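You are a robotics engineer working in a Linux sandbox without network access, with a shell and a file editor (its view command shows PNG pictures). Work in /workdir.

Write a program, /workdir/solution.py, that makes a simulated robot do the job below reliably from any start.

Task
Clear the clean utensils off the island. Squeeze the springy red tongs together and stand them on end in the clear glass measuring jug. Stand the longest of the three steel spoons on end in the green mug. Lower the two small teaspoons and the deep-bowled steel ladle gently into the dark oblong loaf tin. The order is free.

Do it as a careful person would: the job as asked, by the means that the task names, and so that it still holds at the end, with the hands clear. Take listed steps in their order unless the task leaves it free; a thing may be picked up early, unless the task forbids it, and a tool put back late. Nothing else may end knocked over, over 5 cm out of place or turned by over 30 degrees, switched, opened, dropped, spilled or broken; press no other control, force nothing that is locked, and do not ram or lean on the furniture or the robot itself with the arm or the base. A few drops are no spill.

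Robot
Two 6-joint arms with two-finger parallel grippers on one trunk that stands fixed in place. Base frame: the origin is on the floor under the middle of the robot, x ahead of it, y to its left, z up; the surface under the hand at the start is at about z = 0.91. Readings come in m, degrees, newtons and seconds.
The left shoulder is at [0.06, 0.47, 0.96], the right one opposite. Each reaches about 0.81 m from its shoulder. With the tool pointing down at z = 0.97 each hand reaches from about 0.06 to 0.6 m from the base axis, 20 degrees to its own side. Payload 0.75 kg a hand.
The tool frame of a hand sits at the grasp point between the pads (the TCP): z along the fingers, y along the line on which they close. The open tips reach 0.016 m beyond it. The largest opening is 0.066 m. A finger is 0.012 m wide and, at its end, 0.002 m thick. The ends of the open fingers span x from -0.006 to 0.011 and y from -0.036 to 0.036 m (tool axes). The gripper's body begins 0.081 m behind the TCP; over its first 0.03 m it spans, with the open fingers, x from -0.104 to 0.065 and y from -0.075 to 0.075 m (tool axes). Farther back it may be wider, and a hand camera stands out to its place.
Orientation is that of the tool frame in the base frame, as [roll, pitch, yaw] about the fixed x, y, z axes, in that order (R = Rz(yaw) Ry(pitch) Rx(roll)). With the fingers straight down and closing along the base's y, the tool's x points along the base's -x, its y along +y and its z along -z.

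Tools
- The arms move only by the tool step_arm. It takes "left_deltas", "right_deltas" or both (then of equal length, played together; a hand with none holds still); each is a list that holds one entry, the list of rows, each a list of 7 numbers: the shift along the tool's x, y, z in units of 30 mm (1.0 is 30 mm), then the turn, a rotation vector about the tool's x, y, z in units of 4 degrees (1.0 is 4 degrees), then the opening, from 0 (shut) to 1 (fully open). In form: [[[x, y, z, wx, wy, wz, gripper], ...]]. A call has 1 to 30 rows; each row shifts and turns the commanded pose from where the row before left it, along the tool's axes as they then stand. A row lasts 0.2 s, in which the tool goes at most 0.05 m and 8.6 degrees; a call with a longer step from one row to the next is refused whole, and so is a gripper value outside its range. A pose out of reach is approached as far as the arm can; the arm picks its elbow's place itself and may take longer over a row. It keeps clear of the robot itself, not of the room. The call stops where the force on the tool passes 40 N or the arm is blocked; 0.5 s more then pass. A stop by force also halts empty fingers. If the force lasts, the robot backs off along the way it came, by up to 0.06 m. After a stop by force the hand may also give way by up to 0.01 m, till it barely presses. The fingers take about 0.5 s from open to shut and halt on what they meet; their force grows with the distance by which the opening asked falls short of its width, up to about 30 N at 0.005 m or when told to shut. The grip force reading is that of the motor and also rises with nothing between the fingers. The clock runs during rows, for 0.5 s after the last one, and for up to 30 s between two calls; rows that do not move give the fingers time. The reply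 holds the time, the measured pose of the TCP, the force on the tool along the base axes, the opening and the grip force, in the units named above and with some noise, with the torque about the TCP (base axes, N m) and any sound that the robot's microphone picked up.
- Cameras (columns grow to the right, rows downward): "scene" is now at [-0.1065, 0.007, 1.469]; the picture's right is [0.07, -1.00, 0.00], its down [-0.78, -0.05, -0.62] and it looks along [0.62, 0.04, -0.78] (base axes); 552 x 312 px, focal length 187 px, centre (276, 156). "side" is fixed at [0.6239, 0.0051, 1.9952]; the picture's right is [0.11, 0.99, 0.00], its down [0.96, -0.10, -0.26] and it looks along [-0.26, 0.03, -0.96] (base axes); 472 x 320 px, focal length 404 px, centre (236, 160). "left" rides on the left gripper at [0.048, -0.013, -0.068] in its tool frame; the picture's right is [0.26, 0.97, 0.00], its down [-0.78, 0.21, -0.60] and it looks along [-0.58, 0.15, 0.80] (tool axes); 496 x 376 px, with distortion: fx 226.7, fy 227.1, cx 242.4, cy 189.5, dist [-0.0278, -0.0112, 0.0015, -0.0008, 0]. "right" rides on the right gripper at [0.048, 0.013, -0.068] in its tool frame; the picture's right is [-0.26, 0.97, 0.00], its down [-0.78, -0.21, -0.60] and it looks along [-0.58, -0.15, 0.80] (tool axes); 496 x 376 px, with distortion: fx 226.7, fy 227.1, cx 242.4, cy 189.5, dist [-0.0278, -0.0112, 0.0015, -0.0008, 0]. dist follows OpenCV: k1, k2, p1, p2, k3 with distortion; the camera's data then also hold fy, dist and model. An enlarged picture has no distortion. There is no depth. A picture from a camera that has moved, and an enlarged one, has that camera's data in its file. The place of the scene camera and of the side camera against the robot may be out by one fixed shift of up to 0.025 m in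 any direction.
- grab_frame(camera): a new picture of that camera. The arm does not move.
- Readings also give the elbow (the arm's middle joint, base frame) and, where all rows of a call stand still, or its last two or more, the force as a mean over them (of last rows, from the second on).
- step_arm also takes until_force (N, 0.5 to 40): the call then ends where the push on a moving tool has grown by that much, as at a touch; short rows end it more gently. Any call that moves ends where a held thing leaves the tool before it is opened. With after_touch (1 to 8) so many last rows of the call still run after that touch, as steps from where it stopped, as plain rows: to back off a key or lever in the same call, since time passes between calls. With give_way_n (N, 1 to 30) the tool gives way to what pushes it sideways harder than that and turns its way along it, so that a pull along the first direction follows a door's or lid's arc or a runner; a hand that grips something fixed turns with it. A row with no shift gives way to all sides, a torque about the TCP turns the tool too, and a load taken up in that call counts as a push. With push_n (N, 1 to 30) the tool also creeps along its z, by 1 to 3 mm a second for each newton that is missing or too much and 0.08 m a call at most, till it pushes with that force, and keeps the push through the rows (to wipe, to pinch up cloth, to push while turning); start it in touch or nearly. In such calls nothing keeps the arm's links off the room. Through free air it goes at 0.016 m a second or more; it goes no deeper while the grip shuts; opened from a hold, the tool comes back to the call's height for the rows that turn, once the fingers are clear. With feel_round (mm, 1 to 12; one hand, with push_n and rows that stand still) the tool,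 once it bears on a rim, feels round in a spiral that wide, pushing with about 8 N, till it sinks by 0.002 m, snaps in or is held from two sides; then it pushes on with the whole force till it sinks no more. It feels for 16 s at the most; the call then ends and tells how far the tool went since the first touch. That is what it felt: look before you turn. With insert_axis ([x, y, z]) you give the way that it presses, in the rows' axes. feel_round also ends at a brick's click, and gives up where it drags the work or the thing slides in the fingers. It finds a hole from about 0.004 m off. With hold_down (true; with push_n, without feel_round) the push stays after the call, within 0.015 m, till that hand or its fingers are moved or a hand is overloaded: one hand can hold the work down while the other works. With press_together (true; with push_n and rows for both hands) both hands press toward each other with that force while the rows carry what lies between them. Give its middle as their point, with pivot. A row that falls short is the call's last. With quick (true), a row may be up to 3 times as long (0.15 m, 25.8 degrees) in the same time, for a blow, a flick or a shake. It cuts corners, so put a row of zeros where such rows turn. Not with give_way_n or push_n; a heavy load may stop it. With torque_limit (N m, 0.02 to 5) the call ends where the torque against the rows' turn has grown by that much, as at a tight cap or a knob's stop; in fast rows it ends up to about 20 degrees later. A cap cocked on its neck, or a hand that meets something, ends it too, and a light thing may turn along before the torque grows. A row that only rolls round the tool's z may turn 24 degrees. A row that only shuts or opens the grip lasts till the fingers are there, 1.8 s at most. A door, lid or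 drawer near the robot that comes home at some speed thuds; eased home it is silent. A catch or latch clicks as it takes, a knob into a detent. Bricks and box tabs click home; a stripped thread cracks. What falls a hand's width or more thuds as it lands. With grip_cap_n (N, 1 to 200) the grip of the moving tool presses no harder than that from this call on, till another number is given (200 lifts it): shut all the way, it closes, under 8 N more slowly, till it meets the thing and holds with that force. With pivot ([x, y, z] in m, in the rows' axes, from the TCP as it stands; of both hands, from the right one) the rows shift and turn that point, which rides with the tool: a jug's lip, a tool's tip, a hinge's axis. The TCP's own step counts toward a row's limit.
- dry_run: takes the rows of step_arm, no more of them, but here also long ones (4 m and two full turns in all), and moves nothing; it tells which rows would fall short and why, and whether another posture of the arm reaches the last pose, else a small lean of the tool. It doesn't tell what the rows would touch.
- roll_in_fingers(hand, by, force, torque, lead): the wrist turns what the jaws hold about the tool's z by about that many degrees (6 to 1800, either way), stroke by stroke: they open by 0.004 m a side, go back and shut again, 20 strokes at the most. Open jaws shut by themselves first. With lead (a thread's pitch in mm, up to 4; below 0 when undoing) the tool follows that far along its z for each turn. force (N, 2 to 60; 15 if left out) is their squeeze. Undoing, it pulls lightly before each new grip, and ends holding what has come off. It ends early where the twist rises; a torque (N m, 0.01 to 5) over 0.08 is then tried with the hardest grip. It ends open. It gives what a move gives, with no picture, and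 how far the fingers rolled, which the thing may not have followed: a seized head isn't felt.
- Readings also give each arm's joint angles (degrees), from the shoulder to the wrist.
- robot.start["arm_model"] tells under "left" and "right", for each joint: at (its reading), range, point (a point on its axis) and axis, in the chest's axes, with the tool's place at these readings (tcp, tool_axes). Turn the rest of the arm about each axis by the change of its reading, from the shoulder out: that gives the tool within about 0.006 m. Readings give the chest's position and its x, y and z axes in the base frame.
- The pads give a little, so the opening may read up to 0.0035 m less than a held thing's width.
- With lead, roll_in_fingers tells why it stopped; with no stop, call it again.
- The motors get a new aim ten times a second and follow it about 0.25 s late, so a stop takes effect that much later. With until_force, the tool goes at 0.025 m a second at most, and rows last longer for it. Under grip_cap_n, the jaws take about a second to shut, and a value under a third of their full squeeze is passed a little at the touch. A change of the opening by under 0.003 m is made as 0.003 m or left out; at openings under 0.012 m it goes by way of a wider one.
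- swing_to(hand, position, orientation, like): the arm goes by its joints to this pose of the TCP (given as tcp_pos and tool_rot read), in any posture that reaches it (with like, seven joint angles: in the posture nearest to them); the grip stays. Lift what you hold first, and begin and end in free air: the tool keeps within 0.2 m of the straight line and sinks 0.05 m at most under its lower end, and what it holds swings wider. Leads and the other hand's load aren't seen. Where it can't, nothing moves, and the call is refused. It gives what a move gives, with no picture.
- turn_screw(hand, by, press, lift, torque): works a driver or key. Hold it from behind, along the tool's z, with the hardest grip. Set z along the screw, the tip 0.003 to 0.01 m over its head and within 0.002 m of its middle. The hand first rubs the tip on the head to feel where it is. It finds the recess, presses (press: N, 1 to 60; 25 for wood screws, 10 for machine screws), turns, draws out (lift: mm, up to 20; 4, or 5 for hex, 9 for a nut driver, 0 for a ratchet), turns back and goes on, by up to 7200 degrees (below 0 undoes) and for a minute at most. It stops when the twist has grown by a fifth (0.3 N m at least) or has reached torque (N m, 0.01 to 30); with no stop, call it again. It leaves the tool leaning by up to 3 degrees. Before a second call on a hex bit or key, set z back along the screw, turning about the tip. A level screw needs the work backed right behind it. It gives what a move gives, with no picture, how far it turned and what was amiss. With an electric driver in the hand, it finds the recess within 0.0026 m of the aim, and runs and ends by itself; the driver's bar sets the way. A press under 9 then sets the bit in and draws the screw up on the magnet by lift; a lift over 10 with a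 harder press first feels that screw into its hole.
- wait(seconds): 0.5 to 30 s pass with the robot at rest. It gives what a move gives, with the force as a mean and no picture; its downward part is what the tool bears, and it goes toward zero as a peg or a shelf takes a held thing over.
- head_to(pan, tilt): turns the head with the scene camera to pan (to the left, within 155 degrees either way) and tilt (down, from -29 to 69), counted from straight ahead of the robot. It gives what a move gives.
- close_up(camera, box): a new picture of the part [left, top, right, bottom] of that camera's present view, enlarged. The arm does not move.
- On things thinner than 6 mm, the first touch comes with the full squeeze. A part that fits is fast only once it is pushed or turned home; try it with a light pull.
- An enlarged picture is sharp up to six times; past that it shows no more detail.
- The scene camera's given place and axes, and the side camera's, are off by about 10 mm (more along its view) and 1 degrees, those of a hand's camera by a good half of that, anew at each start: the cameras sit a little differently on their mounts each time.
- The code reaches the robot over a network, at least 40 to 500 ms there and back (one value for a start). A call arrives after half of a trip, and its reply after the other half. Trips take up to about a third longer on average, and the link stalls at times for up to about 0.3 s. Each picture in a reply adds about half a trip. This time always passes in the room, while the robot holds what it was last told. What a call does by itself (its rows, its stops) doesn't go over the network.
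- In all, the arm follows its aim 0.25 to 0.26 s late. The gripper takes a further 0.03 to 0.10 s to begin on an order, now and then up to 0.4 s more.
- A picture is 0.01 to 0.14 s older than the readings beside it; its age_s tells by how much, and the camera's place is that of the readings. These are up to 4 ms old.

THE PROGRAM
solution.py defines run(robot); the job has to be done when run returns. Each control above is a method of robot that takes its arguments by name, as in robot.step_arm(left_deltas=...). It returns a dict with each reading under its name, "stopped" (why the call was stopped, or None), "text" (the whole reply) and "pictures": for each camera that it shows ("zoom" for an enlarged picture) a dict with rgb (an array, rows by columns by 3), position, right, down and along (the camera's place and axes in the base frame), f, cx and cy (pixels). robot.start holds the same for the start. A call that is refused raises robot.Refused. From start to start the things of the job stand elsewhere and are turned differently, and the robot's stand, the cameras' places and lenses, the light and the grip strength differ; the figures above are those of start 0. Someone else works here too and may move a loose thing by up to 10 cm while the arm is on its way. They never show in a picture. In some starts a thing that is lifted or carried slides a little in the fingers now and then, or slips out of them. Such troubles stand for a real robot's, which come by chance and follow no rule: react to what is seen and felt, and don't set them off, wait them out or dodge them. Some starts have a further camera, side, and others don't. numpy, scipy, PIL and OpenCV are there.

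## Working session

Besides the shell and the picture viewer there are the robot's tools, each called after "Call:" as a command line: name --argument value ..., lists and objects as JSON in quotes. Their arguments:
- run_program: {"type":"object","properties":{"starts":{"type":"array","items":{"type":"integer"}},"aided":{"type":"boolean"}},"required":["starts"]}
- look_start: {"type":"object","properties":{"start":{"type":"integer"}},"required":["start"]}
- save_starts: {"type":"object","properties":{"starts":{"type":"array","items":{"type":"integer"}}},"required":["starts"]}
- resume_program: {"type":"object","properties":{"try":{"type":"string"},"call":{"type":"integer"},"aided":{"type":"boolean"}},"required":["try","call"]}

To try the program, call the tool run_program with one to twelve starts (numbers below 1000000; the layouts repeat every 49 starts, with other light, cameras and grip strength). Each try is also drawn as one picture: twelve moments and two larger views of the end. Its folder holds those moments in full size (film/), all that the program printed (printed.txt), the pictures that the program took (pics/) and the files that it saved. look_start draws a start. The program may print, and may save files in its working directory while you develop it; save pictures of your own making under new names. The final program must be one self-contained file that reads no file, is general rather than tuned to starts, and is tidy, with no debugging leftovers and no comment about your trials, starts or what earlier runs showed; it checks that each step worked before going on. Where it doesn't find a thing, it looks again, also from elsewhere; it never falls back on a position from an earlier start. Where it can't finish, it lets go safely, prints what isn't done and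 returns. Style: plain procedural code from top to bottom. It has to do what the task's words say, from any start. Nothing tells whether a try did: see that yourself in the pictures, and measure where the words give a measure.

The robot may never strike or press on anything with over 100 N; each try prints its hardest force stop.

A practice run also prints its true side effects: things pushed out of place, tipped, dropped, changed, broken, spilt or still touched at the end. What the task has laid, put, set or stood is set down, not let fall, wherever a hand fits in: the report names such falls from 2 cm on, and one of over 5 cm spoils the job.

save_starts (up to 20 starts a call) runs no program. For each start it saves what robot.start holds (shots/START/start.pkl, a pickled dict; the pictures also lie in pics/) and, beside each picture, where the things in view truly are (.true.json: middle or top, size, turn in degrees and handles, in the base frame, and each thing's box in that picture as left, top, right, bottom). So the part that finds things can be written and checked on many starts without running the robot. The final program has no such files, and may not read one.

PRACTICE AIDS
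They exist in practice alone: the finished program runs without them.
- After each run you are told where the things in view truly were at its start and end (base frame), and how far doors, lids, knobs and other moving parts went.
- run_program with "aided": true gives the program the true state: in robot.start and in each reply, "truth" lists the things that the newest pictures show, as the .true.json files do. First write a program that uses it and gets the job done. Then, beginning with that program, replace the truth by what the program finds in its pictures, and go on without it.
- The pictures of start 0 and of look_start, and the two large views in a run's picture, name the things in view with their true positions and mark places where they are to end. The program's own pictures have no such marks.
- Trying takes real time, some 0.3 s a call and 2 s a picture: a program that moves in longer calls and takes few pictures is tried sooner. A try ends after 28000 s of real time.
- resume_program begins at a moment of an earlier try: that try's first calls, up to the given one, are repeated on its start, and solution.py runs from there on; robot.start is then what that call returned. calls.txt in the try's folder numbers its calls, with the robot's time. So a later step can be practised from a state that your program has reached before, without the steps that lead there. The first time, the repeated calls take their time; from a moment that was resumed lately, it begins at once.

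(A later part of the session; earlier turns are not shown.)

```bash
cd /workdir && cat src/p6.py src/p7.py
```

```text
# ---------------------------------------------------------------- looking

COUNTS = {"tin": 1, "mug": 1, "tongs": 1, "jug": 1, "ladle": 1, "spoon": 1, "teaspoon": 2}
SURE = {"tin": 0.6, "mug": 0.5, "tongs": 0.33, "jug": 0.42, "ladle": 0.48, "spoon": 0.53, "teaspoon": 0.46}
# Postures of the right arm from which its camera surveys the table; the first angle counts from
# the direction of the things. The left arm mirrors them.
SURVEY_POSTURES = radians([[0, 6, 64, 0, 106, -20], [33, 13, 64, -41, 86, -80], [-32, 24, 52, 50, 81, 115],
                           [-8, -10, 99, 38, 29, 119], [0, 15, 67, 0, 38, 160]])


def hand_camera(arm):
    return tool_pose(arm) @ arm.mount @ arm.seat


def without_fingers(view, arm):
    return without(view, *[carried(tool_pose(arm), [
        [0.0025 + edge * (0.012 + 0.25 * back), side * (arm.width / 2 + out), 0.021 - back]
        for back in (0, 0.08) for edge in (-1, 1) for out in (-0.004, 0.008 + 0.3 * back)]) for side in (-1, 1)])


def without_arm(view, arm):
    elbow, wrist, tool = (arm.base @ frame for frame in chain(arm, arm.joints + arm.offsets))
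    links = np.array([shoulder(arm), place_of(elbow), place_of(wrist), place_of(tool @ pose(z=-0.14))])
    balls = np.vstack([finger_balls(arm.width), body_balls(arm)])
    centres = np.vstack([carried(tool, balls[:, :3]), between(links, np.linspace(0, 3, 40))])
    radii, seen = np.r_[balls[:, 3] * 1.25 + 0.005, np.full(40, 0.045)], view.seen.copy()
    for pixel, radius, depth in zip(pixels_of(view, centres), radii, carried(inv(view.camera), centres)[:, 2]):
        if depth > 0.1:
            cv2.circle(seen, pixel.astype(int).tolist(), int(view.focal * radius / depth), 0, -1)
    return altered(view, seen=seen)


def take_view(world, arm=None, box=None):
    """A picture from the head or from an arm's camera, whole or enlarged, with the robot left out."""
    name, camera = (arm.name, hand_camera(arm)) if arm else ("scene", world.head)
    if box:
        view = make_view(world.robot.close_up(camera=name, box=box)["pictures"]["zoom"], camera)
    else:
        view = make_view(world.robot.grab_frame(camera=name)["pictures"][name], camera)
    for each in world.arms.values():
        view = without_fingers(view, each) if each is arm else without_arm(view, each)
    return altered(view, arm=arm, box=box, credit=0.0)


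def close_view(world, point, half_width, arm=None):
    """An enlarged picture round a point."""
    lens = world.robot.start["pictures"][arm.name if arm else "scene"]
    size = np.array(lens["rgb"].shape[1::-1])
    local = carried(inv(hand_camera(arm) if arm else world.head), [point])[0]
    half = np.clip(half_width * lens["f"] / max(local[2], 0.05) / size[0], 1 / 12, 0.49) * size
    middle = np.clip([lens["cx"], lens["cy"]] + lens["f"] * local[:2] / max(local[2], 0.05), half, size - half)
    return take_view(world, arm, [int(round(value)) for value in np.r_[middle - half, middle + half]])


def retaken(world, views):
    return [take_view(world, view.arm, view.box) for view in views]


def of_kind(world, *kinds):
    return [thing for thing in world.things if thing.kind in kinds]


def missing(world):
    return [kind for kind, count in COUNTS.items() for _ in range(count - len(of_kind(world, kind)))]


def forget(world, thing):
    world.things = [other for other in world.things if other is not thing]
    world.last_seen.append(place_of(thing.pose))


def collides(world, thing):
    """Whether a thing lying here would reach into the mug or the jug."""
    body = carried(thing.pose, body_points(model_of(thing)))[:, :2]
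    return any(norm(body - vessel.pose[:2, 3], axis=1).min() < 0.028 for vessel in of_kind(world, *ROUND))


def find(world, kind, views):
    """Search these views for one more thing of a kind; the likely places get a closer look."""
    undisturbed = not world.last_seen
    guesses = [(guess.score + view.credit, guess, view) for view in views
               for guess in candidates(without_things(view, world.things), kind, 4, undisturbed)
               if guess.score > 0.6 * SURE[kind] and not collides(world, guess)]
    fits = []
    for promise, guess, view in sorted(guesses, key=lambda entry: -entry[0]):
        if len(fits) == 3 or any(fit.score > promise + 0.06 for fit in fits):
            break
        if any(norm(place_of(guess.pose - fit.pose)) < 0.015 and guess.pose[:3, 0] @ fit.pose[:3, 0] > 0.9 for fit in fits):
            continue
        close = close_view(world, place_of(guess.pose) + [0, 0, RIM.get(kind, 0.02) / 2], 0.23, view.arm)
        close = without_things(close, world.things)
        fits.append(identify(close, guess, undisturbed))
        fits[-1].score += view.credit - 0.2 * wrong_size(close, fits[-1])
        if kind in ROUND:
            turn_to_handle(close, fits[-1])
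    best = max(fits, key=lambda fit: fit.score, default=None)
    note("find", kind, views[0].arm and views[0].arm.name, sorted([round(g[0], 2) for g in guesses])[::-1][:4], [round(f.score, 2) for f in fits], best and (np.round(place_of(best.pose), 3), best.roll))  #DEV
    if best and best.score > SURE[kind]:
        world.things.append(best)


def level_head(world):
    """Take the first overviews, and the head camera's true height from the size at which it sees the tin."""
    world.first_views = [close_view(world, [0.5, y, TABLE], 0.47) for y in (-0.2, 0.2)]
    guesses = [fit_lying(view, guess, 0.006, 0.025) for view in world.first_views for guess in candidates(view, "tin", 3)]
    note("tins", [(round(g.score, 2), np.round(place_of(g.pose), 3)) for g in guesses])  #DEV
    if guesses:
        guess = max(guesses, key=lambda guess: guess.score)
        view = close_view(world, place_of(guess.pose) + [0, 0, 0.05], 0.23)
        fit = max((fit_lying(view, guess, 0.004, 0.015) for _ in range(4)), key=lambda fit: fit.score)
        note("level", round(fit.score, 2), round(fit.pose[2, 3] - TABLE, 4))  #DEV
        if fit.score > SURE["tin"]:
            world.head = lifted(world.head, TABLE - fit.pose[2, 3])


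def is_there(view, thing):
    """Whether the thing is at its mapped place, as far as this view can tell."""
    fit = fit_lying(view, thing, 0.003, least=0.4, keep_roll=True)
    in_sight = match(view, model_of(thing), facing(view, thing.kind, thing.pose))[1]
    shift = norm(place_of(handle_of(fit) - handle_of(thing)))
    note("there", thing.kind, round(fit.score, 2), round(in_sight, 2), round(shift, 4))  #DEV
    return in_sight < 0.4 or (fit.score > 0.75 * SURE[thing.kind] and shift < 0.01)


def survey(world):
    """Bring the map up to date. What was moved or dropped shows as new, which counts in its favour."""
    world.views = retaken(world, world.first_views)
    filled = [VESSEL_FOR[thing.kind] for thing in of_kind(world, "spoon", "tongs") if thing.placed]
    for thing in [thing for thing in world.things if not thing.placed and thing.kind not in filled]:
        covers = [other for other in world.things if other is not thing and thing.kind not in VESSELS
                  and (other.placed or other.kind in ("tin", "mug"))]
        view = max(world.views, key=lambda view: match(view, model_of(thing), facing(view, thing.kind, thing.pose))[1])
        if not is_there(without_things(view, covers), thing):
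            forget(world, thing)
    changes = [altered(only_new(view, first), credit=0.1) for view, first in zip(world.views, world.first_views)]
    for kind in missing(world):
        find(world, kind, world.views + changes)


def take_sighting(world, arm):
    view = take_view(world, arm)
    points, quality = register(view, [thing for thing in world.things if not thing.placed])
    note("sighting", arm.name, round(quality, 2), len(points), np.round(place_of(view.camera) - place_of(hand_camera(arm)), 4))  #DEV
    if quality > 0.29 and len(points) >= 10:
        local = carried(inv(view.camera), points)
        arm.sightings.append((arm.joints, points, local[:, :2] / local[:, 2:]))
        calibrate(arm)
        for vessel in of_kind(world, *ROUND):
            turn_to_handle(view, vessel)


def calibrate_arm(world, arm):
    middle = np.mean([place_of(thing.pose) for thing in world.things] + [[0.45, 0.2 * SIDE[arm.name], 0]], 0)
    bearing, mirror = np.arctan2(*(middle - shoulder(arm))[1::-1]), -SIDE[arm.name]
    for posture in SURVEY_POSTURES * [mirror, 1, 1, mirror, 1, mirror] + [bearing, 0, 0, 0, 0, 0]:
        move(world, arm, [posture], 0.95)
        take_sighting(world, arm)
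    stand_by(world, arm)
    take_sighting(world, arm)


def hover_over(world, arm, point):
    """Hold the hand camera high over a point, or as near to that as the arm comes."""
    way = np.asarray(point)[:2] - shoulder(arm)[:2]
    bearing, distance = np.arctan2(way[1], way[0]), np.clip(norm(way) - 0.08, 0.25, 0.48)
    tool = pose(*shoulder(arm)[:2], yaw=bearing) @ pose(distance, 0, TABLE + 0.22, roll=pi, yaw=pi)
    arm.opening = FULLY_OPEN
    travel(world, arm, np.clip(joints_for(arm, tool @ pose(pitch=radians(15))), JOINT_LOW, JOINT_HIGH))


def look_around(world):
    """Search with the hand cameras for what the head camera can't find, first where things were last seen."""
    for x, y, *_ in world.last_seen[:-3:-1] + [(0.5, -0.3), (0.5, 0.3), (0.45, -0.05), (0.45, 0.05), (0.3, -0.15), (0.3, 0.15)]:
        if missing(world):
            arm, other = (world.arms[name] for name in sorted(SIDE, key=lambda name: -SIDE[name] * y))
            stand_by(world, other)
            hover_over(world, arm, [x, y])
            view = take_view(world, arm)
            for kind in missing(world):
                find(world, kind, [view])


def stand_by(world, arm, watched=(0.5, 0.0, TABLE)):
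    """Wait at the side, out of the head camera's view, with the hand camera on a point."""
    spot = np.array([0.3, 0.44 * SIDE[arm.name], 1.23])
    x, y, z = watched - spot
    tool = pose(*spot, pitch=pi / 2 + np.arctan2(-z, np.hypot(x, y)) + radians(30), yaw=np.arctan2(y, x))
    tool = tool @ pose(roll=radians(10) * SIDE[arm.name])
    goal = np.clip(joints_for(arm, tool), JOINT_LOW, JOINT_HIGH)
    arm.opening = FULLY_OPEN
    if abs(goal - arm.joints).max() > radians(7):
        travel(world, arm, goal)


# ---------------------------------------------------------------- picking and placing

def look_again(world, arm, item, near):
    others = [thing for thing in world.things if thing is not item and thing.kind != "jug"]
    view, spread = without_things(take_view(world, arm), others), 0.004 if near else 0.01
    fit = fit_lying(view, item, spread, least=0.3, keep_roll=near)
    shift = norm(place_of(handle_of(fit) - handle_of(item)))
    note("look", spread, item.kind, round(fit.score, 2), fit.roll, np.round(place_of(fit.pose - item.pose), 4))  #DEV
    keep("look", views=[view], kind=item.kind, pose=fit.pose, roll=fit.roll, guess=item.pose, guess_roll=item.roll, score=fit.score, spread=spread)  #DEV
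    if fit.score < 0.45 or shift > 2.5 * spread:
        forget(world, item)
        raise Trouble(f"the {item.kind} is not where it was")
    item.pose, item.roll = fit.pose, fit.roll


def check_grip(arm, item, hold):
    if not (0.008 if item.kind == "tongs" and not hold.leg else EMPTY) < arm.width < hold.width:
        raise Trouble(f"the fingers aren't holding the {item.kind}")


def rolls_in_hand(arm, item):
    """A flat handle is held by its edges or, if the fingers are nearly shut, by its faces."""
    if item.kind in STEEL and arm.width < 0.3 * HOLDS[item.kind].width:
        return SIDEWAYS
    return [pi if item.roll == pi else 0]


def pick(world, plan, item):
    """Home in on the item with the hand camera, feel for the table and shut the fingers on the handle."""
    arm, hold = plan.arm, plan.hold

    def grasp():
        return grasp_pose(handle_of(item, hold.leg), hold, plan.flip, plan.grasp)

    far, near = look_poses(item.pose, grasp(), plan.flip)
    balls = np.vstack([hand_balls(arm), finger_balls(hold.opening)])
    travel(world, arm, joints_for(arm, pose(*sidestep(world, arm, item, balls, near, [place_of(far - near)])) @ far))
    look_again(world, arm, item, near=False)
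    arm.opening = hold.opening + 0.006
    move_straight(world, arm, look_poses(item.pose, grasp(), plan.flip)[1])
    look_again(world, arm, item, near=True)
    arm.opening = hold.opening
    for height in (0.03, 0.013):
        move_straight(world, arm, lifted(grasp(), height), 0.2)
        note("down", np.round(place_of(tool_pose(arm)) - place_of(lifted(grasp(), height)), 4))  #DEV
        if norm(place_of(tool_pose(arm) - lifted(grasp(), height))) > 0.013:
            raise Trouble(f"something is in the fingers' way to the {item.kind}")
    tips = carried(tool_pose(arm), line([-0.0045, 0.0095] * 2, np.repeat([-0.5, 0.5], 2) * arm.opening, FINGER_LENGTH))
    floor = TABLE + (0.005 if item.kind == "tongs" else -0.001)
    left = lower(world, arm, tool_pose(arm)[2, 3] - tips[:, 2].min() + floor)
    tool = tool_pose(arm)
    note("touch", round(left, 4), np.round(place_of(tool) - place_of(grasp()), 4))  #DEV
    if left > 0.009:
        raise Trouble(f"the fingers didn't get down beside the {item.kind}")
    arm.squeeze = FIRM
    set_opening(world, arm, 0)
    note("shut", arm.width, np.round(place_of(tool_pose(arm)) - place_of(tool), 4))  #DEV
    check_grip(arm, item, hold)
    handle = in_hand(tool, handle_of(item, hold.leg))
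    item.roll = min(rolls_in_hand(arm, item), key=lambda roll: abs(roll - item.roll))
    arm.load, arm.hold, arm.picked_at = item, hold, tool
    arm.grip = handle @ inv(handle_line(item.kind, item.roll, hold.leg))
    keep("grip", arm=arm.name, kind=item.kind, grip=arm.grip, tool=tool)  #DEV


def lift(world, arm, height):
    """Raise the load off the table, first drawing it out from under a rim or a handle if need be."""
    tool = tool_pose(arm)
    aside = pose(*sidestep(world, arm, arm.load, hand_balls(arm), tool, line(0, 0, [0.012, height])))
    if place_of(aside).any():
        move_straight(world, arm, lifted(aside @ tool, 0.012), 0.2)
    move_straight(world, arm, lifted(aside @ tool, height), 0.4)
    check_grip(arm, arm.load, arm.hold)


def measure_grip(arm, views, earlier):
    """See from outside how the load has slid, swung or rolled in the fingers; gives how far it has moved."""
    item, tool, grip = arm.load, tool_pose(arm), arm.grip
    check_grip(arm, item, arm.hold)
    changes = [only_new(view, before) for view, before in zip(views, earlier)]
    handle, fits = grip @ handle_line(item.kind, item.roll), []
    starts = [(slide, 0, 0, swing, 0) for slide in (-0.02, 0, 0.025, 0.05) for swing in np.linspace(-1.2, 1.2, 9)]
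    for roll in rolls_in_hand(arm, item):
        model = TONGS_SHUT if item.kind == "tongs" else MODELS[item.kind][roll]
        model = model[(model[:, 7] > 0) | (abs(model[:, 1]) < 0.012)]

        def grips(rows):
            slide, aside, out, swing, skew = np.moveaxis(rows, -1, 0)
            slip = PADS @ pose(0, aside, out, pitch=swing) @ pose(yaw=skew) @ inv(PADS)
            return slip @ handle @ pose(slide) @ inv(handle_line(item.kind, roll))

        def rate(rows, radius):
            doubt = abs(rows) @ [2.5, 0, 0, 0.15, 0.7] + 2200 * (rows[:, 1:3] ** 2).sum(-1)
            return sum(match(view, model, tool @ grips(rows), radius)[0] for view in changes) - doubt

        best, score = search(rate, starts, [0.015, 0.003, 0.003, 0.3, 0.05], [6] * 5 + [3] * 7, 900)
        note("held", item.kind, roll, arm.width, round(score, 2), round(rate(np.zeros((1, 5)), 3)[0], 2), np.round(best * [1000, 1000, 1000, 57.3, 57.3]))  #DEV
        fits.append((score, grips(best), roll))
        if roll == item.roll:
            fits.append((rate(np.zeros((1, 5)), 3)[0] + 0.05, grip, roll))
    _, arm.grip, item.roll = max(fits, key=lambda fit: fit[0])
    keep("held", views=views, before=earlier, kind=item.kind, roll=item.roll, tool=tool, grip=grip, fit=arm.grip, score=score)  #DEV
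    return norm(carried(arm.grip - grip, body_points(held_model(arm))), axis=1).max()


def let_go(world, arm, opening):
    arm.load = None
    set_opening(world, arm, opening, 4)


def lay_down(world, arm, rest):
    """Put what the hand holds on the table, with the tool at this pose."""
    droop = over(TABLE, carried(rest @ arm.grip, body_points(held_model(arm)))[:, 2].min())
    if norm(place_of(rest - tool_pose(arm))[:2]) > 0.02:
        travel(world, arm, joints_for(arm, lifted(rest, droop + 0.05)))
    move_straight(world, arm, lifted(rest, droop + 0.014), 0.25)
    lower(world, arm, rest[2, 3] + 0.001)
    let_go(world, arm, arm.hold.release)
    rise(world, arm, LIFT)


def shift(world, item, vessel):
    """Move an item that is hemmed in or too far away to where it can be gripped well."""
    spot = free_spot(world, item, vessel)
    plan = plan_shift(world, item, spot)
    note("shift", item.kind, np.round(place_of(item.pose), 3), np.round(place_of(spot), 3), round(plan.cost, 1), plan.cost < 1e9 and (plan.arm.name, plan.flip, plan.hold.leg, np.round(plan.grasp, 3)))  #DEV
    if plan.cost > 80:
        raise Trouble(f"neither hand can get at the {item.kind}")
    pick(world, plan, item)
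    lift(world, plan.arm, 0.03)
    lay_down(world, plan.arm, spot @ inv(plan.arm.grip))
    item.pose = spot


def bring_over(world, arm, vessel, earlier):
    """Hold the load just above the vessel, however it lies in the fingers; gives the figures for putting it in."""
    for _ in range(4):
        figures, cost = plan_placing(world, arm, vessel)
        note("placing", round(cost, 1), np.round(figures, 3))  #DEV
        if cost > 150:
            break
        above = item_stages(vessel, arm.load.kind, figures)[0] @ inv(arm.grip)
        travel(world, arm, joints_for(arm, above), SWINGS if vessel.kind in ROUND else (0,))
        views = retaken(world, earlier)
        moved = measure_grip(arm, views, earlier)
        if not any(is_there(view, vessel) for view in views):
            forget(world, vessel)
            raise Trouble(f"the {vessel.kind} is not where it was")
        if moved < 0.015:
            return figures
    raise Trouble(f"the {arm.load.kind} lies badly in the fingers")


def put_in(world, arm, vessel, figures):
    """Lower the load until it bears, let go and draw the fingers back."""
    item = arm.load
    above, halfway, rest = item_stages(vessel, item.kind, figures) @ inv(arm.grip)
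    for tool in (above, halfway, lifted(rest, 0.016)):
        if not attempt(world, move_straight, arm, tool, 0.22) or tool_pose(arm)[2, 3] > tool[2, 3] + 0.01:
            break
        note("in", np.round(place_of(tool_pose(arm) - tool), 4), arm.upward_force, arm.width)  #DEV
    if arm.width > EMPTY and lower(world, arm, rest[2, 3] - 0.006) > 0.032:
        arm.squeeze = FIRM
        move_straight(world, arm, above, 0.3)
        raise Trouble(f"the {item.kind} doesn't go down into the {vessel.kind}")
    note("set down", round(tool_pose(arm)[2, 3] - rest[2, 3] + 0.006, 4), np.round(place_of(tool_pose(arm)) - place_of(rest), 4), arm.width)  #DEV
    item.pose, item.placed = tool_pose(arm) @ arm.grip, True
    let_go(world, arm, arm.hold.release)
    if vessel.kind == "tin":
        rise(world, arm, above[2, 3] + 0.015 - tool_pose(arm)[2, 3])
    else:
        move_straight(world, arm, tool_pose(arm) @ pose(z=-0.07), 0.3)


def check_inside(world, item, vessel, figures, views):
    """Find the item where it has come to rest in the vessel."""
    model, starts, spread = model_of(item), figures, [0.012, 0.012, 0.04, 0.3, 0.12]
    if vessel.kind in ROUND:
        model = model[model[:, 0] < END[item.kind] - RIM[vessel.kind] - 0.01]
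        starts, spread = line(np.arange(0, 2 * pi, 0.5), radians(22), 0), [0.5, 0.1, 0.1]

    def rate(rows, radius):
        poses = item_stages(vessel, item.kind, rows)[2]
        return np.mean([match(view, model, poses, radius, 0)[0] for view in views], 0) / over(model[:, 7], 0).sum()

    best, score = search(rate, starts, spread, [6, 6, 6, 3, 3, 3, 3], 900)
    item.pose = item_stages(vessel, item.kind, best)[2]
    note("inside", item.kind, round(score, 2), np.round(best - figures, 3))  #DEV
    keep("inside", views=views, kind=item.kind, roll=item.roll, vessel=vessel, pose=item.pose, figures=figures, score=score)  #DEV
    if score < 0.15:
        forget(world, item)
        raise Trouble(f"the {item.kind} isn't to be seen in the {vessel.kind}")


def put_away(world, item, vessel):
    plan = plan_job(world, item, vessel)
    note("plan", item.kind, round(plan.cost, 1), round(plan.picking, 1), plan.cost < 1e9 and (plan.arm.name, plan.flip, round(plan.grasp[0], 3), np.round(degrees(plan.grasp[1:]))))  #DEV
    if plan.picking > (11, 25, 60)[min(world.shifts.count(item.kind), 2)]:
        world.shifts.append(item.kind)
        shift(world, item, vessel)
        return
    if plan.cost > 150:
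        raise Trouble(f"neither arm can take the {item.kind} to the {vessel.kind}")
    arm, helper = sorted(world.arms.values(), key=lambda arm: arm is not plan.arm)
    spots = place_of(item.pose) + [0, 0, LIFT], place_of(vessel.pose) + [0, 0, RIM[vessel.kind] + 0.03]
    stand_by(world, helper, np.mean(spots, 0))
    over_item, over_vessel = ([close_view(world, spot, 0.27), close_view(world, spot, 0.2, helper)] for spot in spots)
    pick(world, plan, item)
    lift(world, arm, LIFT)
    measure_grip(arm, retaken(world, over_item), over_item)
    figures = bring_over(world, arm, vessel, over_vessel)
    put_in(world, arm, vessel, figures)
    if vessel.kind == "tin":
        set_opening(world, arm, FULLY_OPEN)
        check_inside(world, item, vessel, figures, [take_view(world, arm)])
    else:
        stand_by(world, arm)
        check_inside(world, item, vessel, figures, list(map(only_new, retaken(world, over_vessel), over_vessel)))


def clear_hand(world, arm):
    """Put back what the hand still holds and take the arm out of the way."""
    if arm.load and arm.width > EMPTY:
        arm.squeeze = FIRM
        rise(world, arm, over(TABLE + 0.12, tool_pose(arm)[2, 3]))
        lay_down(world, arm, arm.picked_at)
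    elif arm.load:
        arm.load.pose = tool_pose(arm)
        forget(world, arm.load)
        arm.load = None
    if arm.opening < 0.01:
        set_opening(world, arm, arm.width + 0.014)
    if tool_pose(arm)[2, 3] < TABLE + 0.1:
        rise(world, arm, TABLE + 0.13 - tool_pose(arm)[2, 3])
    stand_by(world, arm)


def attempt(world, step, *arguments):
    """Carry out a step; tells whether it went through, and says why if it didn't."""
    try:
        step(world, *arguments)
    except (Trouble, world.robot.Refused) as trouble:
        note("TROUBLE", trouble)  #DEV
        print(f"Setback: {trouble}.")
        return False
    return True


def clear_hands(world):
    for arm in sorted(world.arms.values(), key=lambda arm: arm.load is None):
        for _ in range(3):
            if attempt(world, clear_hand, arm):
                break


def set_up(robot):
    world = SimpleNamespace(robot=robot, things=[], arms={}, shifts=[], failures=[], last_seen=[])
    for name in SIDE:
        tool = pose(*robot.start[name + "_tcp_pos"], *radians(robot.start[name + "_tool_rot"]))
        world.arms[name] = SimpleNamespace(
            name=name, base=np.eye(4), offsets=np.zeros(6), seat=np.eye(4), sightings=[], load=None, squeeze=FIRM,
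            mount=inv(tool) @ given_camera(robot.start["pictures"][name]), opening=FULLY_OPEN, directions=np.zeros(6))
    read(world, robot.start)
    for arm in world.arms.values():
        arm.aim = arm.joints
    clear_hands(world)
    robot.head_to(pan=0, tilt=45)
    world.head = given_camera(robot.grab_frame(camera="scene")["pictures"]["scene"])
    return world


def next_item(world):
    """The utensil to do next: those for the tin first, and one that gave trouble after the others."""
    waiting = [thing for kind, vessel in VESSEL_FOR.items() for thing in of_kind(world, kind)
               if not thing.placed and of_kind(world, vessel) and world.failures.count(kind) < 5 * COUNTS[kind]]
    return min(waiting, key=lambda thing: world.failures.count(thing.kind) // (2 * COUNTS[thing.kind]), default=None)


def run(robot):
    world = set_up(robot)
    level_head(world)
    survey(world)
    keep("map", things=world.things, head=world.head)  #DEV
    for arm in world.arms.values():
        for _ in range(2):
            if len(arm.sightings) < 4:
                attempt(world, calibrate_arm, arm)
                clear_hands(world)
        note("arm", np.round(degrees(arm.offsets), 1), np.round(place_of(arm.seat), 4))  #DEV
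        keep("arm", arm=arm)  #DEV
    searches = 0
    for _ in range(40):
        item = next_item(world)
        if item:
            if not attempt(world, put_away, item, of_kind(world, VESSEL_FOR[item.kind])[0]):
                world.failures.append(item.kind)
        elif missing(world) and searches < 3:
            searches += 1
            attempt(world, look_around)
        else:
            break
        clear_hands(world)
        if item:
            survey(world)
    for kind, vessel in VESSEL_FOR.items():
        if sum(thing.placed for thing in of_kind(world, kind)) < COUNTS[kind]:
            print(f"Not done: the {kind} has not been put in the {vessel}.")
```

```bash
cd /workdir && cat src/p3.py src/p4.py src/p5.py
```

```text
# ---------------------------------------------------------------- calibration

def unhidden(view, thing, things):
    """The model of a thing in the map, without the points that the tin or the mug cover."""
    frame = facing(view, thing.kind, thing.pose)
    model = model_of(thing).copy()
    model[:, :3], model[:, 3:6] = carried(frame, model[:, :3]), model[:, 3:6] @ frame[:3, :3].T
    eye = place_of(view.camera)
    for other in things:
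        nearer = norm(place_of(other.pose) - eye) < norm(place_of(frame) - eye) or thing.kind not in VESSELS
        if other.kind in ("tin", "mug") and other is not thing and nearer:
            hull = cv2.convexHull(pixels_of(view, outline(view, other)).astype(np.float32))
            model = model[[cv2.pointPolygonTest(hull, tuple(pixel), True) < -2
                           for pixel in pixels_of(view, model[:, :3])]]
    return model


def register(view, things):
    """Find a hand camera's true pose from the mapped things; gives points in sight and how well they fit."""
    for spread, levels, count in (([0.012] * 3 + [0.06] * 3, [6, 6, 3, 3, 3, 1, 1], 2000),
                                  ([0.003] * 3 + [0.008] * 3, [1, 1, 1, 0, 0, 0, 0, 0, 0, 0, 0, 0], 400)):
        model, camera = np.vstack([unhidden(view, thing, things) for thing in things]), view.camera

        def rate(rows, radius):
            return match(view, model, camera @ inv(pose(*rows.T)) @ inv(camera), radius)[0]

        view.camera = camera @ pose(*search(rate, np.zeros(6), spread, levels, count)[0])
    points = np.array([row[:3] for row in model[model[:, 7] > 0][::9]
                       if match(view, np.r_[row[:7], 1][None], np.eye(4))[1]]).reshape(-1, 3)
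    score, in_sight = match(view, model, np.eye(4), 0, 0)
    return points, score / max(in_sight, 2)


def calibrate(arm):
    """Fit the arm's joint offsets, its place in the map and its camera's seat to what it saw."""
    usual = np.array([0.05] * 6 + [0.015] * 3 + [0.012] * 3 + [0.005] * 3 + [0.008] * 3)
    sighted = np.array([joints for joints, _, _ in arm.sightings])

    def adopt(values):
        values = values * usual
        arm.offsets, arm.seat = values[:6], pose(*values[12:])
        arm.base = pose(0.4, 0, TABLE) @ pose(*values[6:12]) @ pose(-0.4, 0, -TABLE)

    def misses(values):
        adopt(values)
        errors = [values]
        for camera, (_, points, rays) in zip(tool_pose(arm, sighted) @ arm.mount @ arm.seat, arm.sightings):
            local = carried(inv(camera), points)
            errors.append((local[:, :2] / local[:, 2:] - rays).ravel() / 0.012)
        return np.concatenate(errors)

    adopt(least_squares(misses, np.zeros(18), loss="soft_l1", f_scale=1.5).x)


# ---------------------------------------------------------------- moving

FULLY_OPEN, EMPTY = 0.066, 0.0006
FIRM, GENTLE = 200, 7
FINGER_LENGTH = 0.016


def read(world, reply):
    for name, arm in world.arms.items():
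        arm.joints = radians(np.delete(reply[name + "_joint angles"], 2)) * JOINT_SIGNS[name] + JOINT_ZEROS
        arm.width, arm.upward_force = reply[name + "_width"], reply[name + "_wrist_force"][2]


def send(world, arm, shifts, turns, openings):
    """Play rows on one arm; gives why it stopped, if it did."""
    rows = np.c_[shifts / 0.03, degrees(turns) / 4, np.broadcast_to(openings, len(shifts)) / FULLY_OPEN]
    for first in range(0, len(rows), 30):
        reply = world.robot.step_arm(grip_cap_n=arm.squeeze, **{arm.name + "_deltas": [rows[first:first + 30].tolist()]})
        read(world, reply)
        if reply["stopped"]:
            arm.aim = arm.joints
            return reply["stopped"]
    return None


def drag(joints, directions):
    """How far sag and friction leave each joint from its aim after moving in these directions."""
    load = np.sin(joints[..., 1:2])
    sag = np.array([0, 0.86, 0.25, 0, 0, 0]) + np.array([0, 1.2, 0.12, 0, 0, 0]) * load
    friction = np.array([0.22, 0.95, 0.5, 0.37, 0.27, 0.27]) + np.array([0, 0.45, -0.1, 0, 0, 0]) * load
    return radians(sag - friction * directions)


def row_sizes(poses):
    """The steps between poses as shares of the longest row allowed."""
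    shifts, turns = step_between(poses[:-1], poses[1:])
    return np.maximum(norm(shifts, axis=1) / 0.048, norm(turns, axis=1) / radians(8.3))


def follow(world, arm, path, pace):
    """Run through these joint readings with an eased start and end; gives why it stopped, if it did."""
    knots = np.vstack([arm.joints, path])
    fine = np.linspace(0, len(knots) - 1, 20 * len(knots))
    effort = np.r_[0, np.cumsum(row_sizes(chain(arm, between(knots, fine))[2]) + 1e-9)]
    count = int(effort[-1] / pace) + 3
    speeds = np.minimum(3, 1 + np.minimum(np.arange(count), np.arange(count)[::-1]))
    stations = between(knots, np.interp(np.cumsum(speeds) / speeds.sum() * effort[-1], effort, fine))
    aims = [arm.aim]
    for before, station in zip(np.vstack([arm.joints, stations]), stations):
        arm.directions = np.where(abs(station - before) > radians(0.02), np.sign(station - before), arm.directions)
        aim = station - drag(station, arm.directions)
        parts = int(row_sizes(chain(arm, np.array([aims[-1], aim]))[2])[0]) + 1
        aims += list(np.linspace(aims[-1], aim, parts + 1)[1:])
    poses = chain(arm, np.array(aims))[2]
    stopped = send(world, arm, *step_between(poses[:-1], poses[1:]), arm.opening)
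    if not stopped:
        arm.aim = arm.joints - drag(arm.joints, arm.directions)
    return stopped


def straight(arm, target):
    """Joint readings along the straight line from where the tool is to the target."""
    start = tool_pose(arm)
    shift, turn = step_between(start, target)
    shares = np.linspace(0, 1, 9)[1:, None]
    steps = pose(*(shares * shift).T)
    steps[:, :3, :3] = Rotation.from_rotvec(shares * turn).as_matrix()
    return within_range(np.unwrap(np.vstack([arm.joints, joints_for(arm, start @ steps)]), axis=0)[1:])


def move(world, arm, path, pace=0.9):
    """Follow a path to its end. On a nearly straight arm mere friction reads as a force stop."""
    knots = np.vstack([arm.joints, path])
    places = np.linspace(0, len(knots) - 1, 20 * len(knots))
    for _ in range(3):
        passed = places[norm(between(knots, places) - arm.joints, axis=1).argmin()]
        stopped = follow(world, arm, knots[min(int(passed) + 1, len(knots) - 1):], pace)
        if not stopped:
            return
        if "force" not in stopped or arm.joints[2] > radians(42):
            break
    raise Trouble(f"the {arm.name} arm was {stopped}")


def move_straight(world, arm, target, pace=0.5):
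    move(world, arm, straight(arm, target), pace)


def rise(world, arm, height):
    move_straight(world, arm, lifted(tool_pose(arm), height), 0.4)


def lower(world, arm, height):
    """Ease the TCP down to a height in short steps; gives what is left where something bears first.
    A flat handle is held gently meanwhile, so that it can't snap over between the fingers."""
    touch, behind, widest = np.clip(arm.upward_force, 6, 20) + 5, 0, arm.width
    if arm.load and arm.load.kind in STEEL:
        arm.squeeze = GENTLE
    for _ in range(40):
        start, widest = tool_pose(arm), max(widest, arm.width)
        step = min(start[2, 3] - height, 0.005) + 0.0007
        if step < 0.0017 or (arm.load and arm.width < widest - 0.0008):
            break
        if follow(world, arm, straight(arm, lifted(start, -step)), 0.1):
            break
        lag = step - (start[2, 3] - tool_pose(arm)[2, 3])
        behind = behind + lag if lag > 0.0015 else 0
        note("lower", round(step, 4), round(step - lag, 4), arm.upward_force, arm.width)  #DEV
        if behind > 0.007 or arm.upward_force > touch + (0 if behind else 4):
            relief = tool_pose(arm)[2:3, :3] * np.clip(behind - 0.001, 0.001, 0.005)
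            send(world, arm, relief, np.zeros((1, 3)), arm.opening)
            note("relieved", round(behind, 4), arm.upward_force)  #DEV
            break
    return tool_pose(arm)[2, 3] - height


def set_opening(world, arm, opening, steps=1):
    arm.opening, still = opening, np.zeros((steps, 3))
    for _ in range(3):
        if not send(world, arm, still, still, np.linspace(np.clip(arm.width, 0, FULLY_OPEN), opening, steps + 1)[1:]):
            return


# ---------------------------------------------------------------- planning

TONGS_SHUT = tongs_model(0.006)
PADS = pose(0.0025, 0, 0.008)
LIFT = 0.11
DETOURS = (0, 0.025, 0.05, 0.08, 0.12, 0.16, 0.21)
SWINGS = np.linspace(-1.2, 1.2, 7)
SIDESTEPS = np.vstack([np.zeros((1, 3)), arc(0.025, 0.025, 0, 12), arc(0.05, 0.05, 0, 12)])
FLOOR = {"tin": 0.002, "mug": 0.007, "jug": 0.007}
RIM = {"tin": 0.07, "mug": 0.095, "jug": 0.119}
VESSEL_FOR = {"teaspoon": "tin", "ladle": "tin", "spoon": "mug", "tongs": "jug"}
END = {"teaspoon": 0.07, "ladle": 0.1, "spoon": 0.0945, "tongs": 0.138}
# A hold: the best place along the thing, how far from there is still good, the opening before the
# grip and after it, the most that the shut fingers may read, and the arm of the tongs that is
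# taken alone (0 for the whole thing).
HOLDS = {"teaspoon": SimpleNamespace(along=-0.008, leeway=0.012, opening=0.032, release=0.018, width=0.012, leg=0),
         "ladle": SimpleNamespace(along=-0.012, leeway=0.025, opening=0.038, release=0.024, width=0.021, leg=0),
         "spoon": SimpleNamespace(along=-0.025, leeway=0.01, opening=0.034, release=0.04, width=0.015, leg=0),
         "tongs": SimpleNamespace(along=-0.014, leeway=0.015, opening=0.06, release=0.066, width=0.024, leg=0)}
LEG_HOLDS = [SimpleNamespace(along=0.005, leeway=0.018, opening=0.026, release=0.022, width=0.014, leg=leg)
             for leg in (-1, 1)]


def held_model(arm):
    return TONGS_SHUT if arm.load.kind == "tongs" and not arm.hold.leg else model_of(arm.load)


def finger_balls(opening):
    """Balls (x, y, z, radius) that fill the two wedge-shaped fingers, in the tool's axes."""
    balls = []
    for back in (0.004, 0.015, 0.028, 0.042, 0.056, 0.07):
        radius = min(0.0015 + 0.22 * back, 0.015)
        balls += [[0.0025 + edge * (0.007 + 0.243 * back - radius), side * (opening / 2 + radius),
                   FINGER_LENGTH - back, radius] for side in (-1, 1) for edge in (-1, 1)]
    return np.array(balls)


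def body_balls(arm):
    rail = [[x, y, -0.096, 0.016] for x in (-0.015, 0.015) for y in (-0.06, -0.03, 0, 0.03, 0.06)]
    return np.array(rail + [[0.054, -0.014 * SIDE[arm.name], -0.08, 0.018], [-0.055, 0, -0.112, 0.024],
                            [-0.09, 0, -0.118, 0.026], [0, 0, -0.14, 0.045], [0, 0, -HAND, 0.04]])


def hand_balls(arm, play=0.0, swings=(0,)):
    """Balls that fill the hand, and its load at each of these swings about the pads, give or take an angle."""
    balls = np.vstack([finger_balls(arm.opening), body_balls(arm)])
    if arm.load:
        grips = PADS @ pose(pitch=swings) @ inv(PADS) @ arm.grip
        points = np.vstack(carried(grips, body_points(held_model(arm))[::2]))
        balls = np.vstack([balls, np.c_[points, 0.003 + play * norm(points, axis=1)]])
    return balls


def obstacles(world, ignored=None):
    """Points on everything that is mapped."""
    clouds = [np.zeros((1, 3))]
    for thing in world.things:
        if thing is ignored or (thing.placed and VESSEL_FOR[thing.kind] == "tin"):
            continue
        if thing.kind == "tin":
            points = [edge for z in np.linspace(0.01, 0.07, 7)
                      for edge in oblong(0.107 + 0.16 * z, 0.047 + 0.16 * z, z, 25)] + oblong(0.125, 0.065, 0.07, 25)
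        elif thing.kind in ROUND:
            foot, top = (0.037, 0.038) if thing.kind == "mug" else (0.039, 0.054)
            points = [arc(*[foot + (top - foot) * share] * 2, RIM[thing.kind] * share, 36)
                      for share in np.linspace(0, 1, 10)] + [HANDLES[thing.kind]] + [SPOUT] * (thing.kind == "jug")
        else:
            points = [body_points(model_of(thing))]
        clouds.append(carried(thing.pose, np.vstack(points)))
    return cKDTree(np.vstack(clouds))


def gaps(arm, joints, cloud, balls):
    """For balls on the tool and along the forearm: the gap to the obstacles, and their undersides."""
    _, wrist, tool = (arm.base @ frame for frame in chain(arm, joints + arm.offsets))
    centres = np.concatenate([carried(tool, balls[..., :3]), carried(wrist, line(0, 0, [-0.07, -0.14]))], -2)
    radii = np.r_[balls.reshape(-1, *balls.shape[-2:])[0, :, 3], 0.04, 0.04]
    distances = np.minimum(cloud.query(centres, distance_upper_bound=0.08)[0], 0.08)
    return distances - radii, centres - line(0, 0, radii)


def posture_cost(arm, tools, cloud, openings, margin, lean_costs):
    """Joint readings for stacks of tool poses (one stack a stage), and what speaks against them."""
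    joints = joints_for(arm, tools)
    reached = tool_pose(arm, joints)
    body = body_balls(arm)
    gap, undersides = gaps(arm, joints, cloud, np.array([[np.vstack([finger_balls(width), body])] for width in openings]))
    lean = np.arccos(np.clip((reached[..., :3, 2] * tools[..., :3, 2]).sum(-1), -1, 1))
    cost = 3 * degrees(over(joints, JOINT_HIGH) + over(JOINT_LOW, joints)).sum(-1)
    cost += 3000 * norm(place_of(reached) - place_of(tools), axis=-1)
    cost += degrees(lean) * np.array(lean_costs)[:, None]
    cost += 3 * (over(margin, gap.min(-1)) / 0.01) ** 2 + 20 * over(margin / 2.5, gap.min(-1)) / 0.01
    cost += (over(TABLE + 0.07, undersides[..., -len(body) - 2:, 2].min(-1)) / 0.015) ** 2
    return joints, cost.sum(0) + 0.2 * degrees(over(abs(np.diff(joints, axis=0)), 0.7)).sum((0, -1))


def grasp_pose(handle, hold, flip, rows):
    """Fingertips on the table astride the handle; rows hold the place along it and three tilts."""
    along, tilt, side, skew = np.moveaxis(rows, -1, 0)
    height = hold.opening / 2 * abs(np.sin(side)) + 0.007 * abs(np.sin(tilt)) + 0.008 * np.cos(tilt)
    return handle @ pose(along, 0, height, side, tilt, skew) @ pose(roll=pi, yaw=flip * pi) @ inv(PADS)


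def look_poses(handle, grasp, flip):
    """Where the hand camera sees the whole item, and where it takes its last look."""
    ahead = handle[:3, 0] * (-0.04 if flip else 0.05)
    return pose(*(ahead + [0, 0, 0.12])) @ grasp, lifted(grasp, 0.045)


def in_hand(tool, handle):
    """The handle's pose in the tool's axes once the fingers have centred and aligned it."""
    seen = inv(tool) @ handle
    axis = seen[..., :3, 0]
    return (pose(seen[..., 0, 3], 0, seen[..., 2, 3], pitch=np.arctan2(-axis[..., 2], axis[..., 0]))
            @ pose(roll=pi * (np.cross(axis, seen[..., :3, 2])[..., 1] > 0)))


def pick_cost(arm, handle, hold, flip, rows, cloud):
    grasp = grasp_pose(handle, hold, flip, rows)
    stages = np.array([*look_poses(handle, grasp, flip), grasp, lifted(grasp, LIFT)])
    joints, cost = posture_cost(arm, stages, cloud, [FULLY_OPEN, hold.opening + 0.006, hold.opening, hold.width],
                                0.018, [0, 0, 1, 0])
    cost += (((rows - [hold.along, 0, 0, 0]) / [hold.leeway, radians(16), 0.0045 / hold.opening, radians(4)]) ** 2).sum(-1)
    return joints[-1], cost + 5 * over(abs(rows[:, 0] - hold.along) / hold.leeway, 1.5)


def item_stages(vessel, kind, rows):
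    """The item's poses above the vessel, half way in and at rest."""
    if vessel.kind == "tin":
        along, aside, tilt, side, turn = np.moveaxis(rows, -1, 0)
        rest = vessel.pose @ pose(along, aside, FLOOR["tin"], side, tilt) @ pose(yaw=turn)
        return np.array([lifted(rest, 0.095), lifted(rest, 0.045), rest])
    heading, lean, side = np.moveaxis(rows, -1, 0)
    upright = pose(roll=side) @ pose(roll=pi, pitch=pi / 2 + lean) @ pose(-END[kind], 0, -0.013)
    axis = pose(*place_of(vessel.pose), yaw=heading)
    back, rim = -0.014 if kind == "spoon" else -0.004, RIM[vessel.kind]
    return np.array([axis @ pose(x * np.sign(lean), 0, z) @ upright
                     for x, z in ((-0.008, rim + 0.025), (-0.008, rim / 2), (back, FLOOR[vessel.kind]))])


def place_choices(world, arm, vessel, kind):
    """The ways to put an item in: for each the best figures and how far from them is still good."""
    if vessel.kind != "tin":
        heading = np.arctan2(*(place_of(vessel.pose) - shoulder(arm))[1::-1])
        return [(np.array([heading, way * radians(22 if kind == "spoon" else 15), 0]), radians([35, 4, 2.5]))
                for way in ((1, -1) if arm.load else (1,))]
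    if kind == "ladle":
        return [(np.array([0, 0, 0, 0, turn]), np.r_[0.002, 0.004, radians([2.5, 7, 2])]) for turn in (0, pi)]
    taken = [(inv(vessel.pose) @ thing.pose)[1, 3] for thing in world.things
             if thing.placed and thing.kind == "teaspoon"]
    sides = [-np.sign(taken[0]) or 1] if taken else [-1, 1]
    return [(np.array([0, 0.02 * side, 0, 0, turn]), np.r_[0.014, 0.007, radians([5, 9, 5])])
            for turn in (0, pi) for side in sides]


def place_cost(arm, vessel, kind, grip, choice, rows, cloud):
    tools, hold = item_stages(vessel, kind, rows) @ inv(grip), HOLDS[kind]
    cost = (((rows - choice[0]) / choice[1]) ** 2).sum(-1)
    if vessel.kind == "tin":
        joints, posture = posture_cost(arm, tools, cloud, [hold.release] * 3, 0.014, [0, 0.05, 2])
        return joints[0], cost + posture + 3000 * over(abs(rows[:, 0]) + END[kind], 0.1)
    tools = np.concatenate([tools, tools[-1:] @ pose(z=-0.07)])
    joints, posture = posture_cost(arm, tools, cloud, [hold.width] * 2 + [hold.release] * 2, 0.018, [2, 2, 2, 0])
    return joints[0], cost + posture + 0.1 * degrees(over(radians(24), joints[..., 4].min(0))) + 8 * (rows[:, 1] < 0)


def arms_reaching(world, *frames):
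    return [arm for arm in world.arms.values() if all(norm(place_of(frame) - shoulder(arm)) < 0.82 for frame in frames)]


def plan_job(world, item, vessel):
    """Choose the arm and the grip that suit both picking the item up and putting it in."""
    cloud, hold, plans = obstacles(world, item), HOLDS[item.kind], []
    hold = altered(hold, along=hold.along + hold.leeway * (0, 0, -0.5, 0.5)[world.failures.count(item.kind) % 4])
    handle = handle_of(item, hold.leg)
    for arm, flip in product(arms_reaching(world, item.pose, vessel.pose), (0, 1)):
        for choice in place_choices(world, arm, vessel, item.kind):
            def rate(rows, _):
                start, picking = pick_cost(arm, handle, hold, flip, rows[:, :4], cloud)
                grip = in_hand(grasp_pose(handle, hold, flip, rows[:, :4]), handle) @ inv(handle) @ item.pose
                end, placing = place_cost(arm, vessel, item.kind, grip, choice, rows[:, 4:], cloud)
                return -(picking + placing + 0.3 * abs(end - start).max(-1) + 0.1 * abs(start - arm.joints).max(-1))

            spread = np.r_[hold.leeway, radians([20, 8, 5]), choice[1]]
            best, score = search(rate, np.r_[hold.along, 0, 0, 0, choice[0]], spread, range(14), 60)
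            plans.append(SimpleNamespace(arm=arm, hold=hold, flip=flip, grasp=best[:4], cost=-score,
                                         picking=pick_cost(arm, handle, hold, flip, best[None, :4], cloud)[1][0]))
    return min(plans, key=lambda plan: plan.cost, default=SimpleNamespace(cost=np.inf, picking=np.inf))


def plan_placing(world, arm, vessel):
    """The best figures for putting the item in as it is now held, and what speaks against them."""
    cloud, kind, plans = obstacles(world, arm.load), arm.load.kind, []
    for choice in place_choices(world, arm, vessel, kind):
        def rate(rows, _):
            joints, cost = place_cost(arm, vessel, kind, arm.grip, choice, rows, cloud)
            return -(cost + 0.5 * abs(joints - arm.joints).max(-1))

        plans.append(search(rate, choice[0], choice[1], range(14), 80))
    figures, score = max(plans, key=lambda plan: plan[1])
    return figures, -score


def free_spot(world, item, vessel):
    """The nearest bare place for an item where the arm that reaches its vessel has room to grip it."""
    x, y, yaw = np.mgrid[-0.2:0.21:0.01, -0.2:0.21:0.01, -0.8:0.81:0.2].reshape(3, -1)
    frames = pose(x, y) @ item.pose @ pose(yaw=yaw)
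    cloud, points = obstacles(world, item), body_points(model_of(item))[::3]
    body, middle = carried(frames, points), place_of(frames @ pose(HOLDS[item.kind].along))
    home = min((shoulder(arm) for arm in world.arms.values()), key=lambda home: norm(home - place_of(vessel.pose)))
    front = min(thing.pose[0, 3] for thing in world.things if thing.kind in VESSELS)
    cost = np.hypot(x, y) + 0.04 * abs(yaw) + 10 * over(0.025, cloud.query(body, distance_upper_bound=0.03)[0].min(-1))
    cost += 5 * over(0.095, cloud.query(middle + [0, 0, 0.08], distance_upper_bound=0.1)[0])
    cost += 3 * over(abs(norm(middle - home, axis=1) - 0.45), 0.16) + 10 * over(front, body[..., 0].min(-1))
    area = part(np.vstack([points * [1.1, 1, 0] + [0, side, 0] for side in (-0.025, 0, 0.025)]), BUSY, 1)
    clutter, in_sight = np.sum([match(without_things(view, world.things), area, frames, 1, 0) for view in world.views], 0)
    return frames[np.argmin(cost + 2 * clutter / (in_sight + 0.1))]


def plan_shift(world, item, spot):
    """Choose arm and grip for moving an item to a spot on the table; tongs may go by one of their arms."""
    cloud, plans = obstacles(world, item), []
    holds = LEG_HOLDS if item.kind == "tongs" else [altered(HOLDS[item.kind], leeway=0.025)]
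    for arm, hold, flip in product(arms_reaching(world, item.pose, spot), holds, (0, 1)):
        def rate(rows, _):
            start, first = pick_cost(arm, handle_of(item, hold.leg), hold, flip, rows, cloud)
            end, second = pick_cost(arm, handle_of(altered(item, pose=spot), hold.leg), hold, flip, rows, cloud)
            return -(first + 0.5 * second + 0.3 * abs(end - start).max(-1) + 0.1 * abs(start - arm.joints).max(-1))

        best, score = search(rate, [hold.along, 0, 0, 0], np.r_[hold.leeway, radians([20, 8, 5])], range(12), 50)
        plans.append(SimpleNamespace(arm=arm, hold=hold, flip=flip, grasp=best, cost=-score))
    return min(plans, key=lambda plan: plan.cost, default=SimpleNamespace(cost=np.inf))


def sidestep(world, arm, item, balls, tool, way):
    """How far aside a way up from this tool pose (a list of shifts) must run to clear rims and handles."""
    places = np.linspace(0, len(way), 10 * len(way))
    shifts = np.array([between(np.vstack([[0, 0, 0], step + way]), places) for step in SIDESTEPS])
    joints = within_range(joints_for(arm, pose(*np.moveaxis(shifts, -1, 0)) @ tool))
    gap = gaps(arm, joints, obstacles(world, item), balls)[0]
    lack = over(np.minimum(gap[:, :1], 0.018), gap).max((1, 2))
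    best = np.argmin(lack + 0.25 * norm(SIDESTEPS, axis=1))
    note("sidestep", np.round(SIDESTEPS[best], 3), round(lack[0], 4), round(lack[best], 4), round(gap[0].min(), 4), round(gap[best].min(), 4))  #DEV
    return SIDESTEPS[best]


def travel(world, arm, goal, swings=(0,)):
    """Cross to these joint readings on the lowest way that clears everything, even if the load swings."""
    cloud, balls = obstacles(world, arm.load), hand_balls(arm, 0.2, swings)
    mapped = np.array([place_of(thing.pose) for thing in world.things] + [[0.4, 0, 0]])
    ends = np.array([arm.joints, within_range(goal)])
    tools, ways = tool_pose(arm, ends), []
    x, y, _ = (shoulder(arm) - place_of(tools)).T
    for *heights, inward in product(DETOURS, DETOURS, (0, 0.15)):
        raised = joints_for(arm, pose(inward * x, inward * y, heights) @ tools)
        raised = within_range(np.unwrap([ends, raised], axis=0)[1])
        knots = np.array([ends[0], 0.9 * raised[0] + 0.1 * raised[1], 0.1 * raised[0] + 0.9 * raised[1], ends[1]])
        gap, under = gaps(arm, between(knots, np.r_[0:1:5j, 1:2:25j, 2:3:5j]), cloud, balls)
        unmapped = (under[..., 0] > mapped[:, 0].max() + 0.08) | (abs(under[..., 1]) > abs(mapped[:, 1]).max() + 0.1)
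        room = np.minimum(gap, under[..., 2] - TABLE - np.where(unmapped, 0.13, 0.06)).min(-1)
        wanted = np.minimum(0.03, np.interp(np.arange(35), [0, 5, 29, 34], [room[0], 0.03, 0.03, room[-1]]))
        ways.append((100 * over(wanted, room).max() + 3 * (np.mean(heights) + inward), knots, heights, inward, over(wanted, room).max()))  #DEV
        continue  #DEV
        ways.append((100 * over(wanted, room).max() + 3 * (np.mean(heights) + inward), knots))
    note("way", arm.load and arm.load.kind, *[np.round(value, 3) for value in min(ways, key=lambda way: way[0])[2:]])  #DEV
    move(world, arm, min(ways, key=lambda way: way[0])[1][1:], 0.75 if arm.load else 0.95)
```

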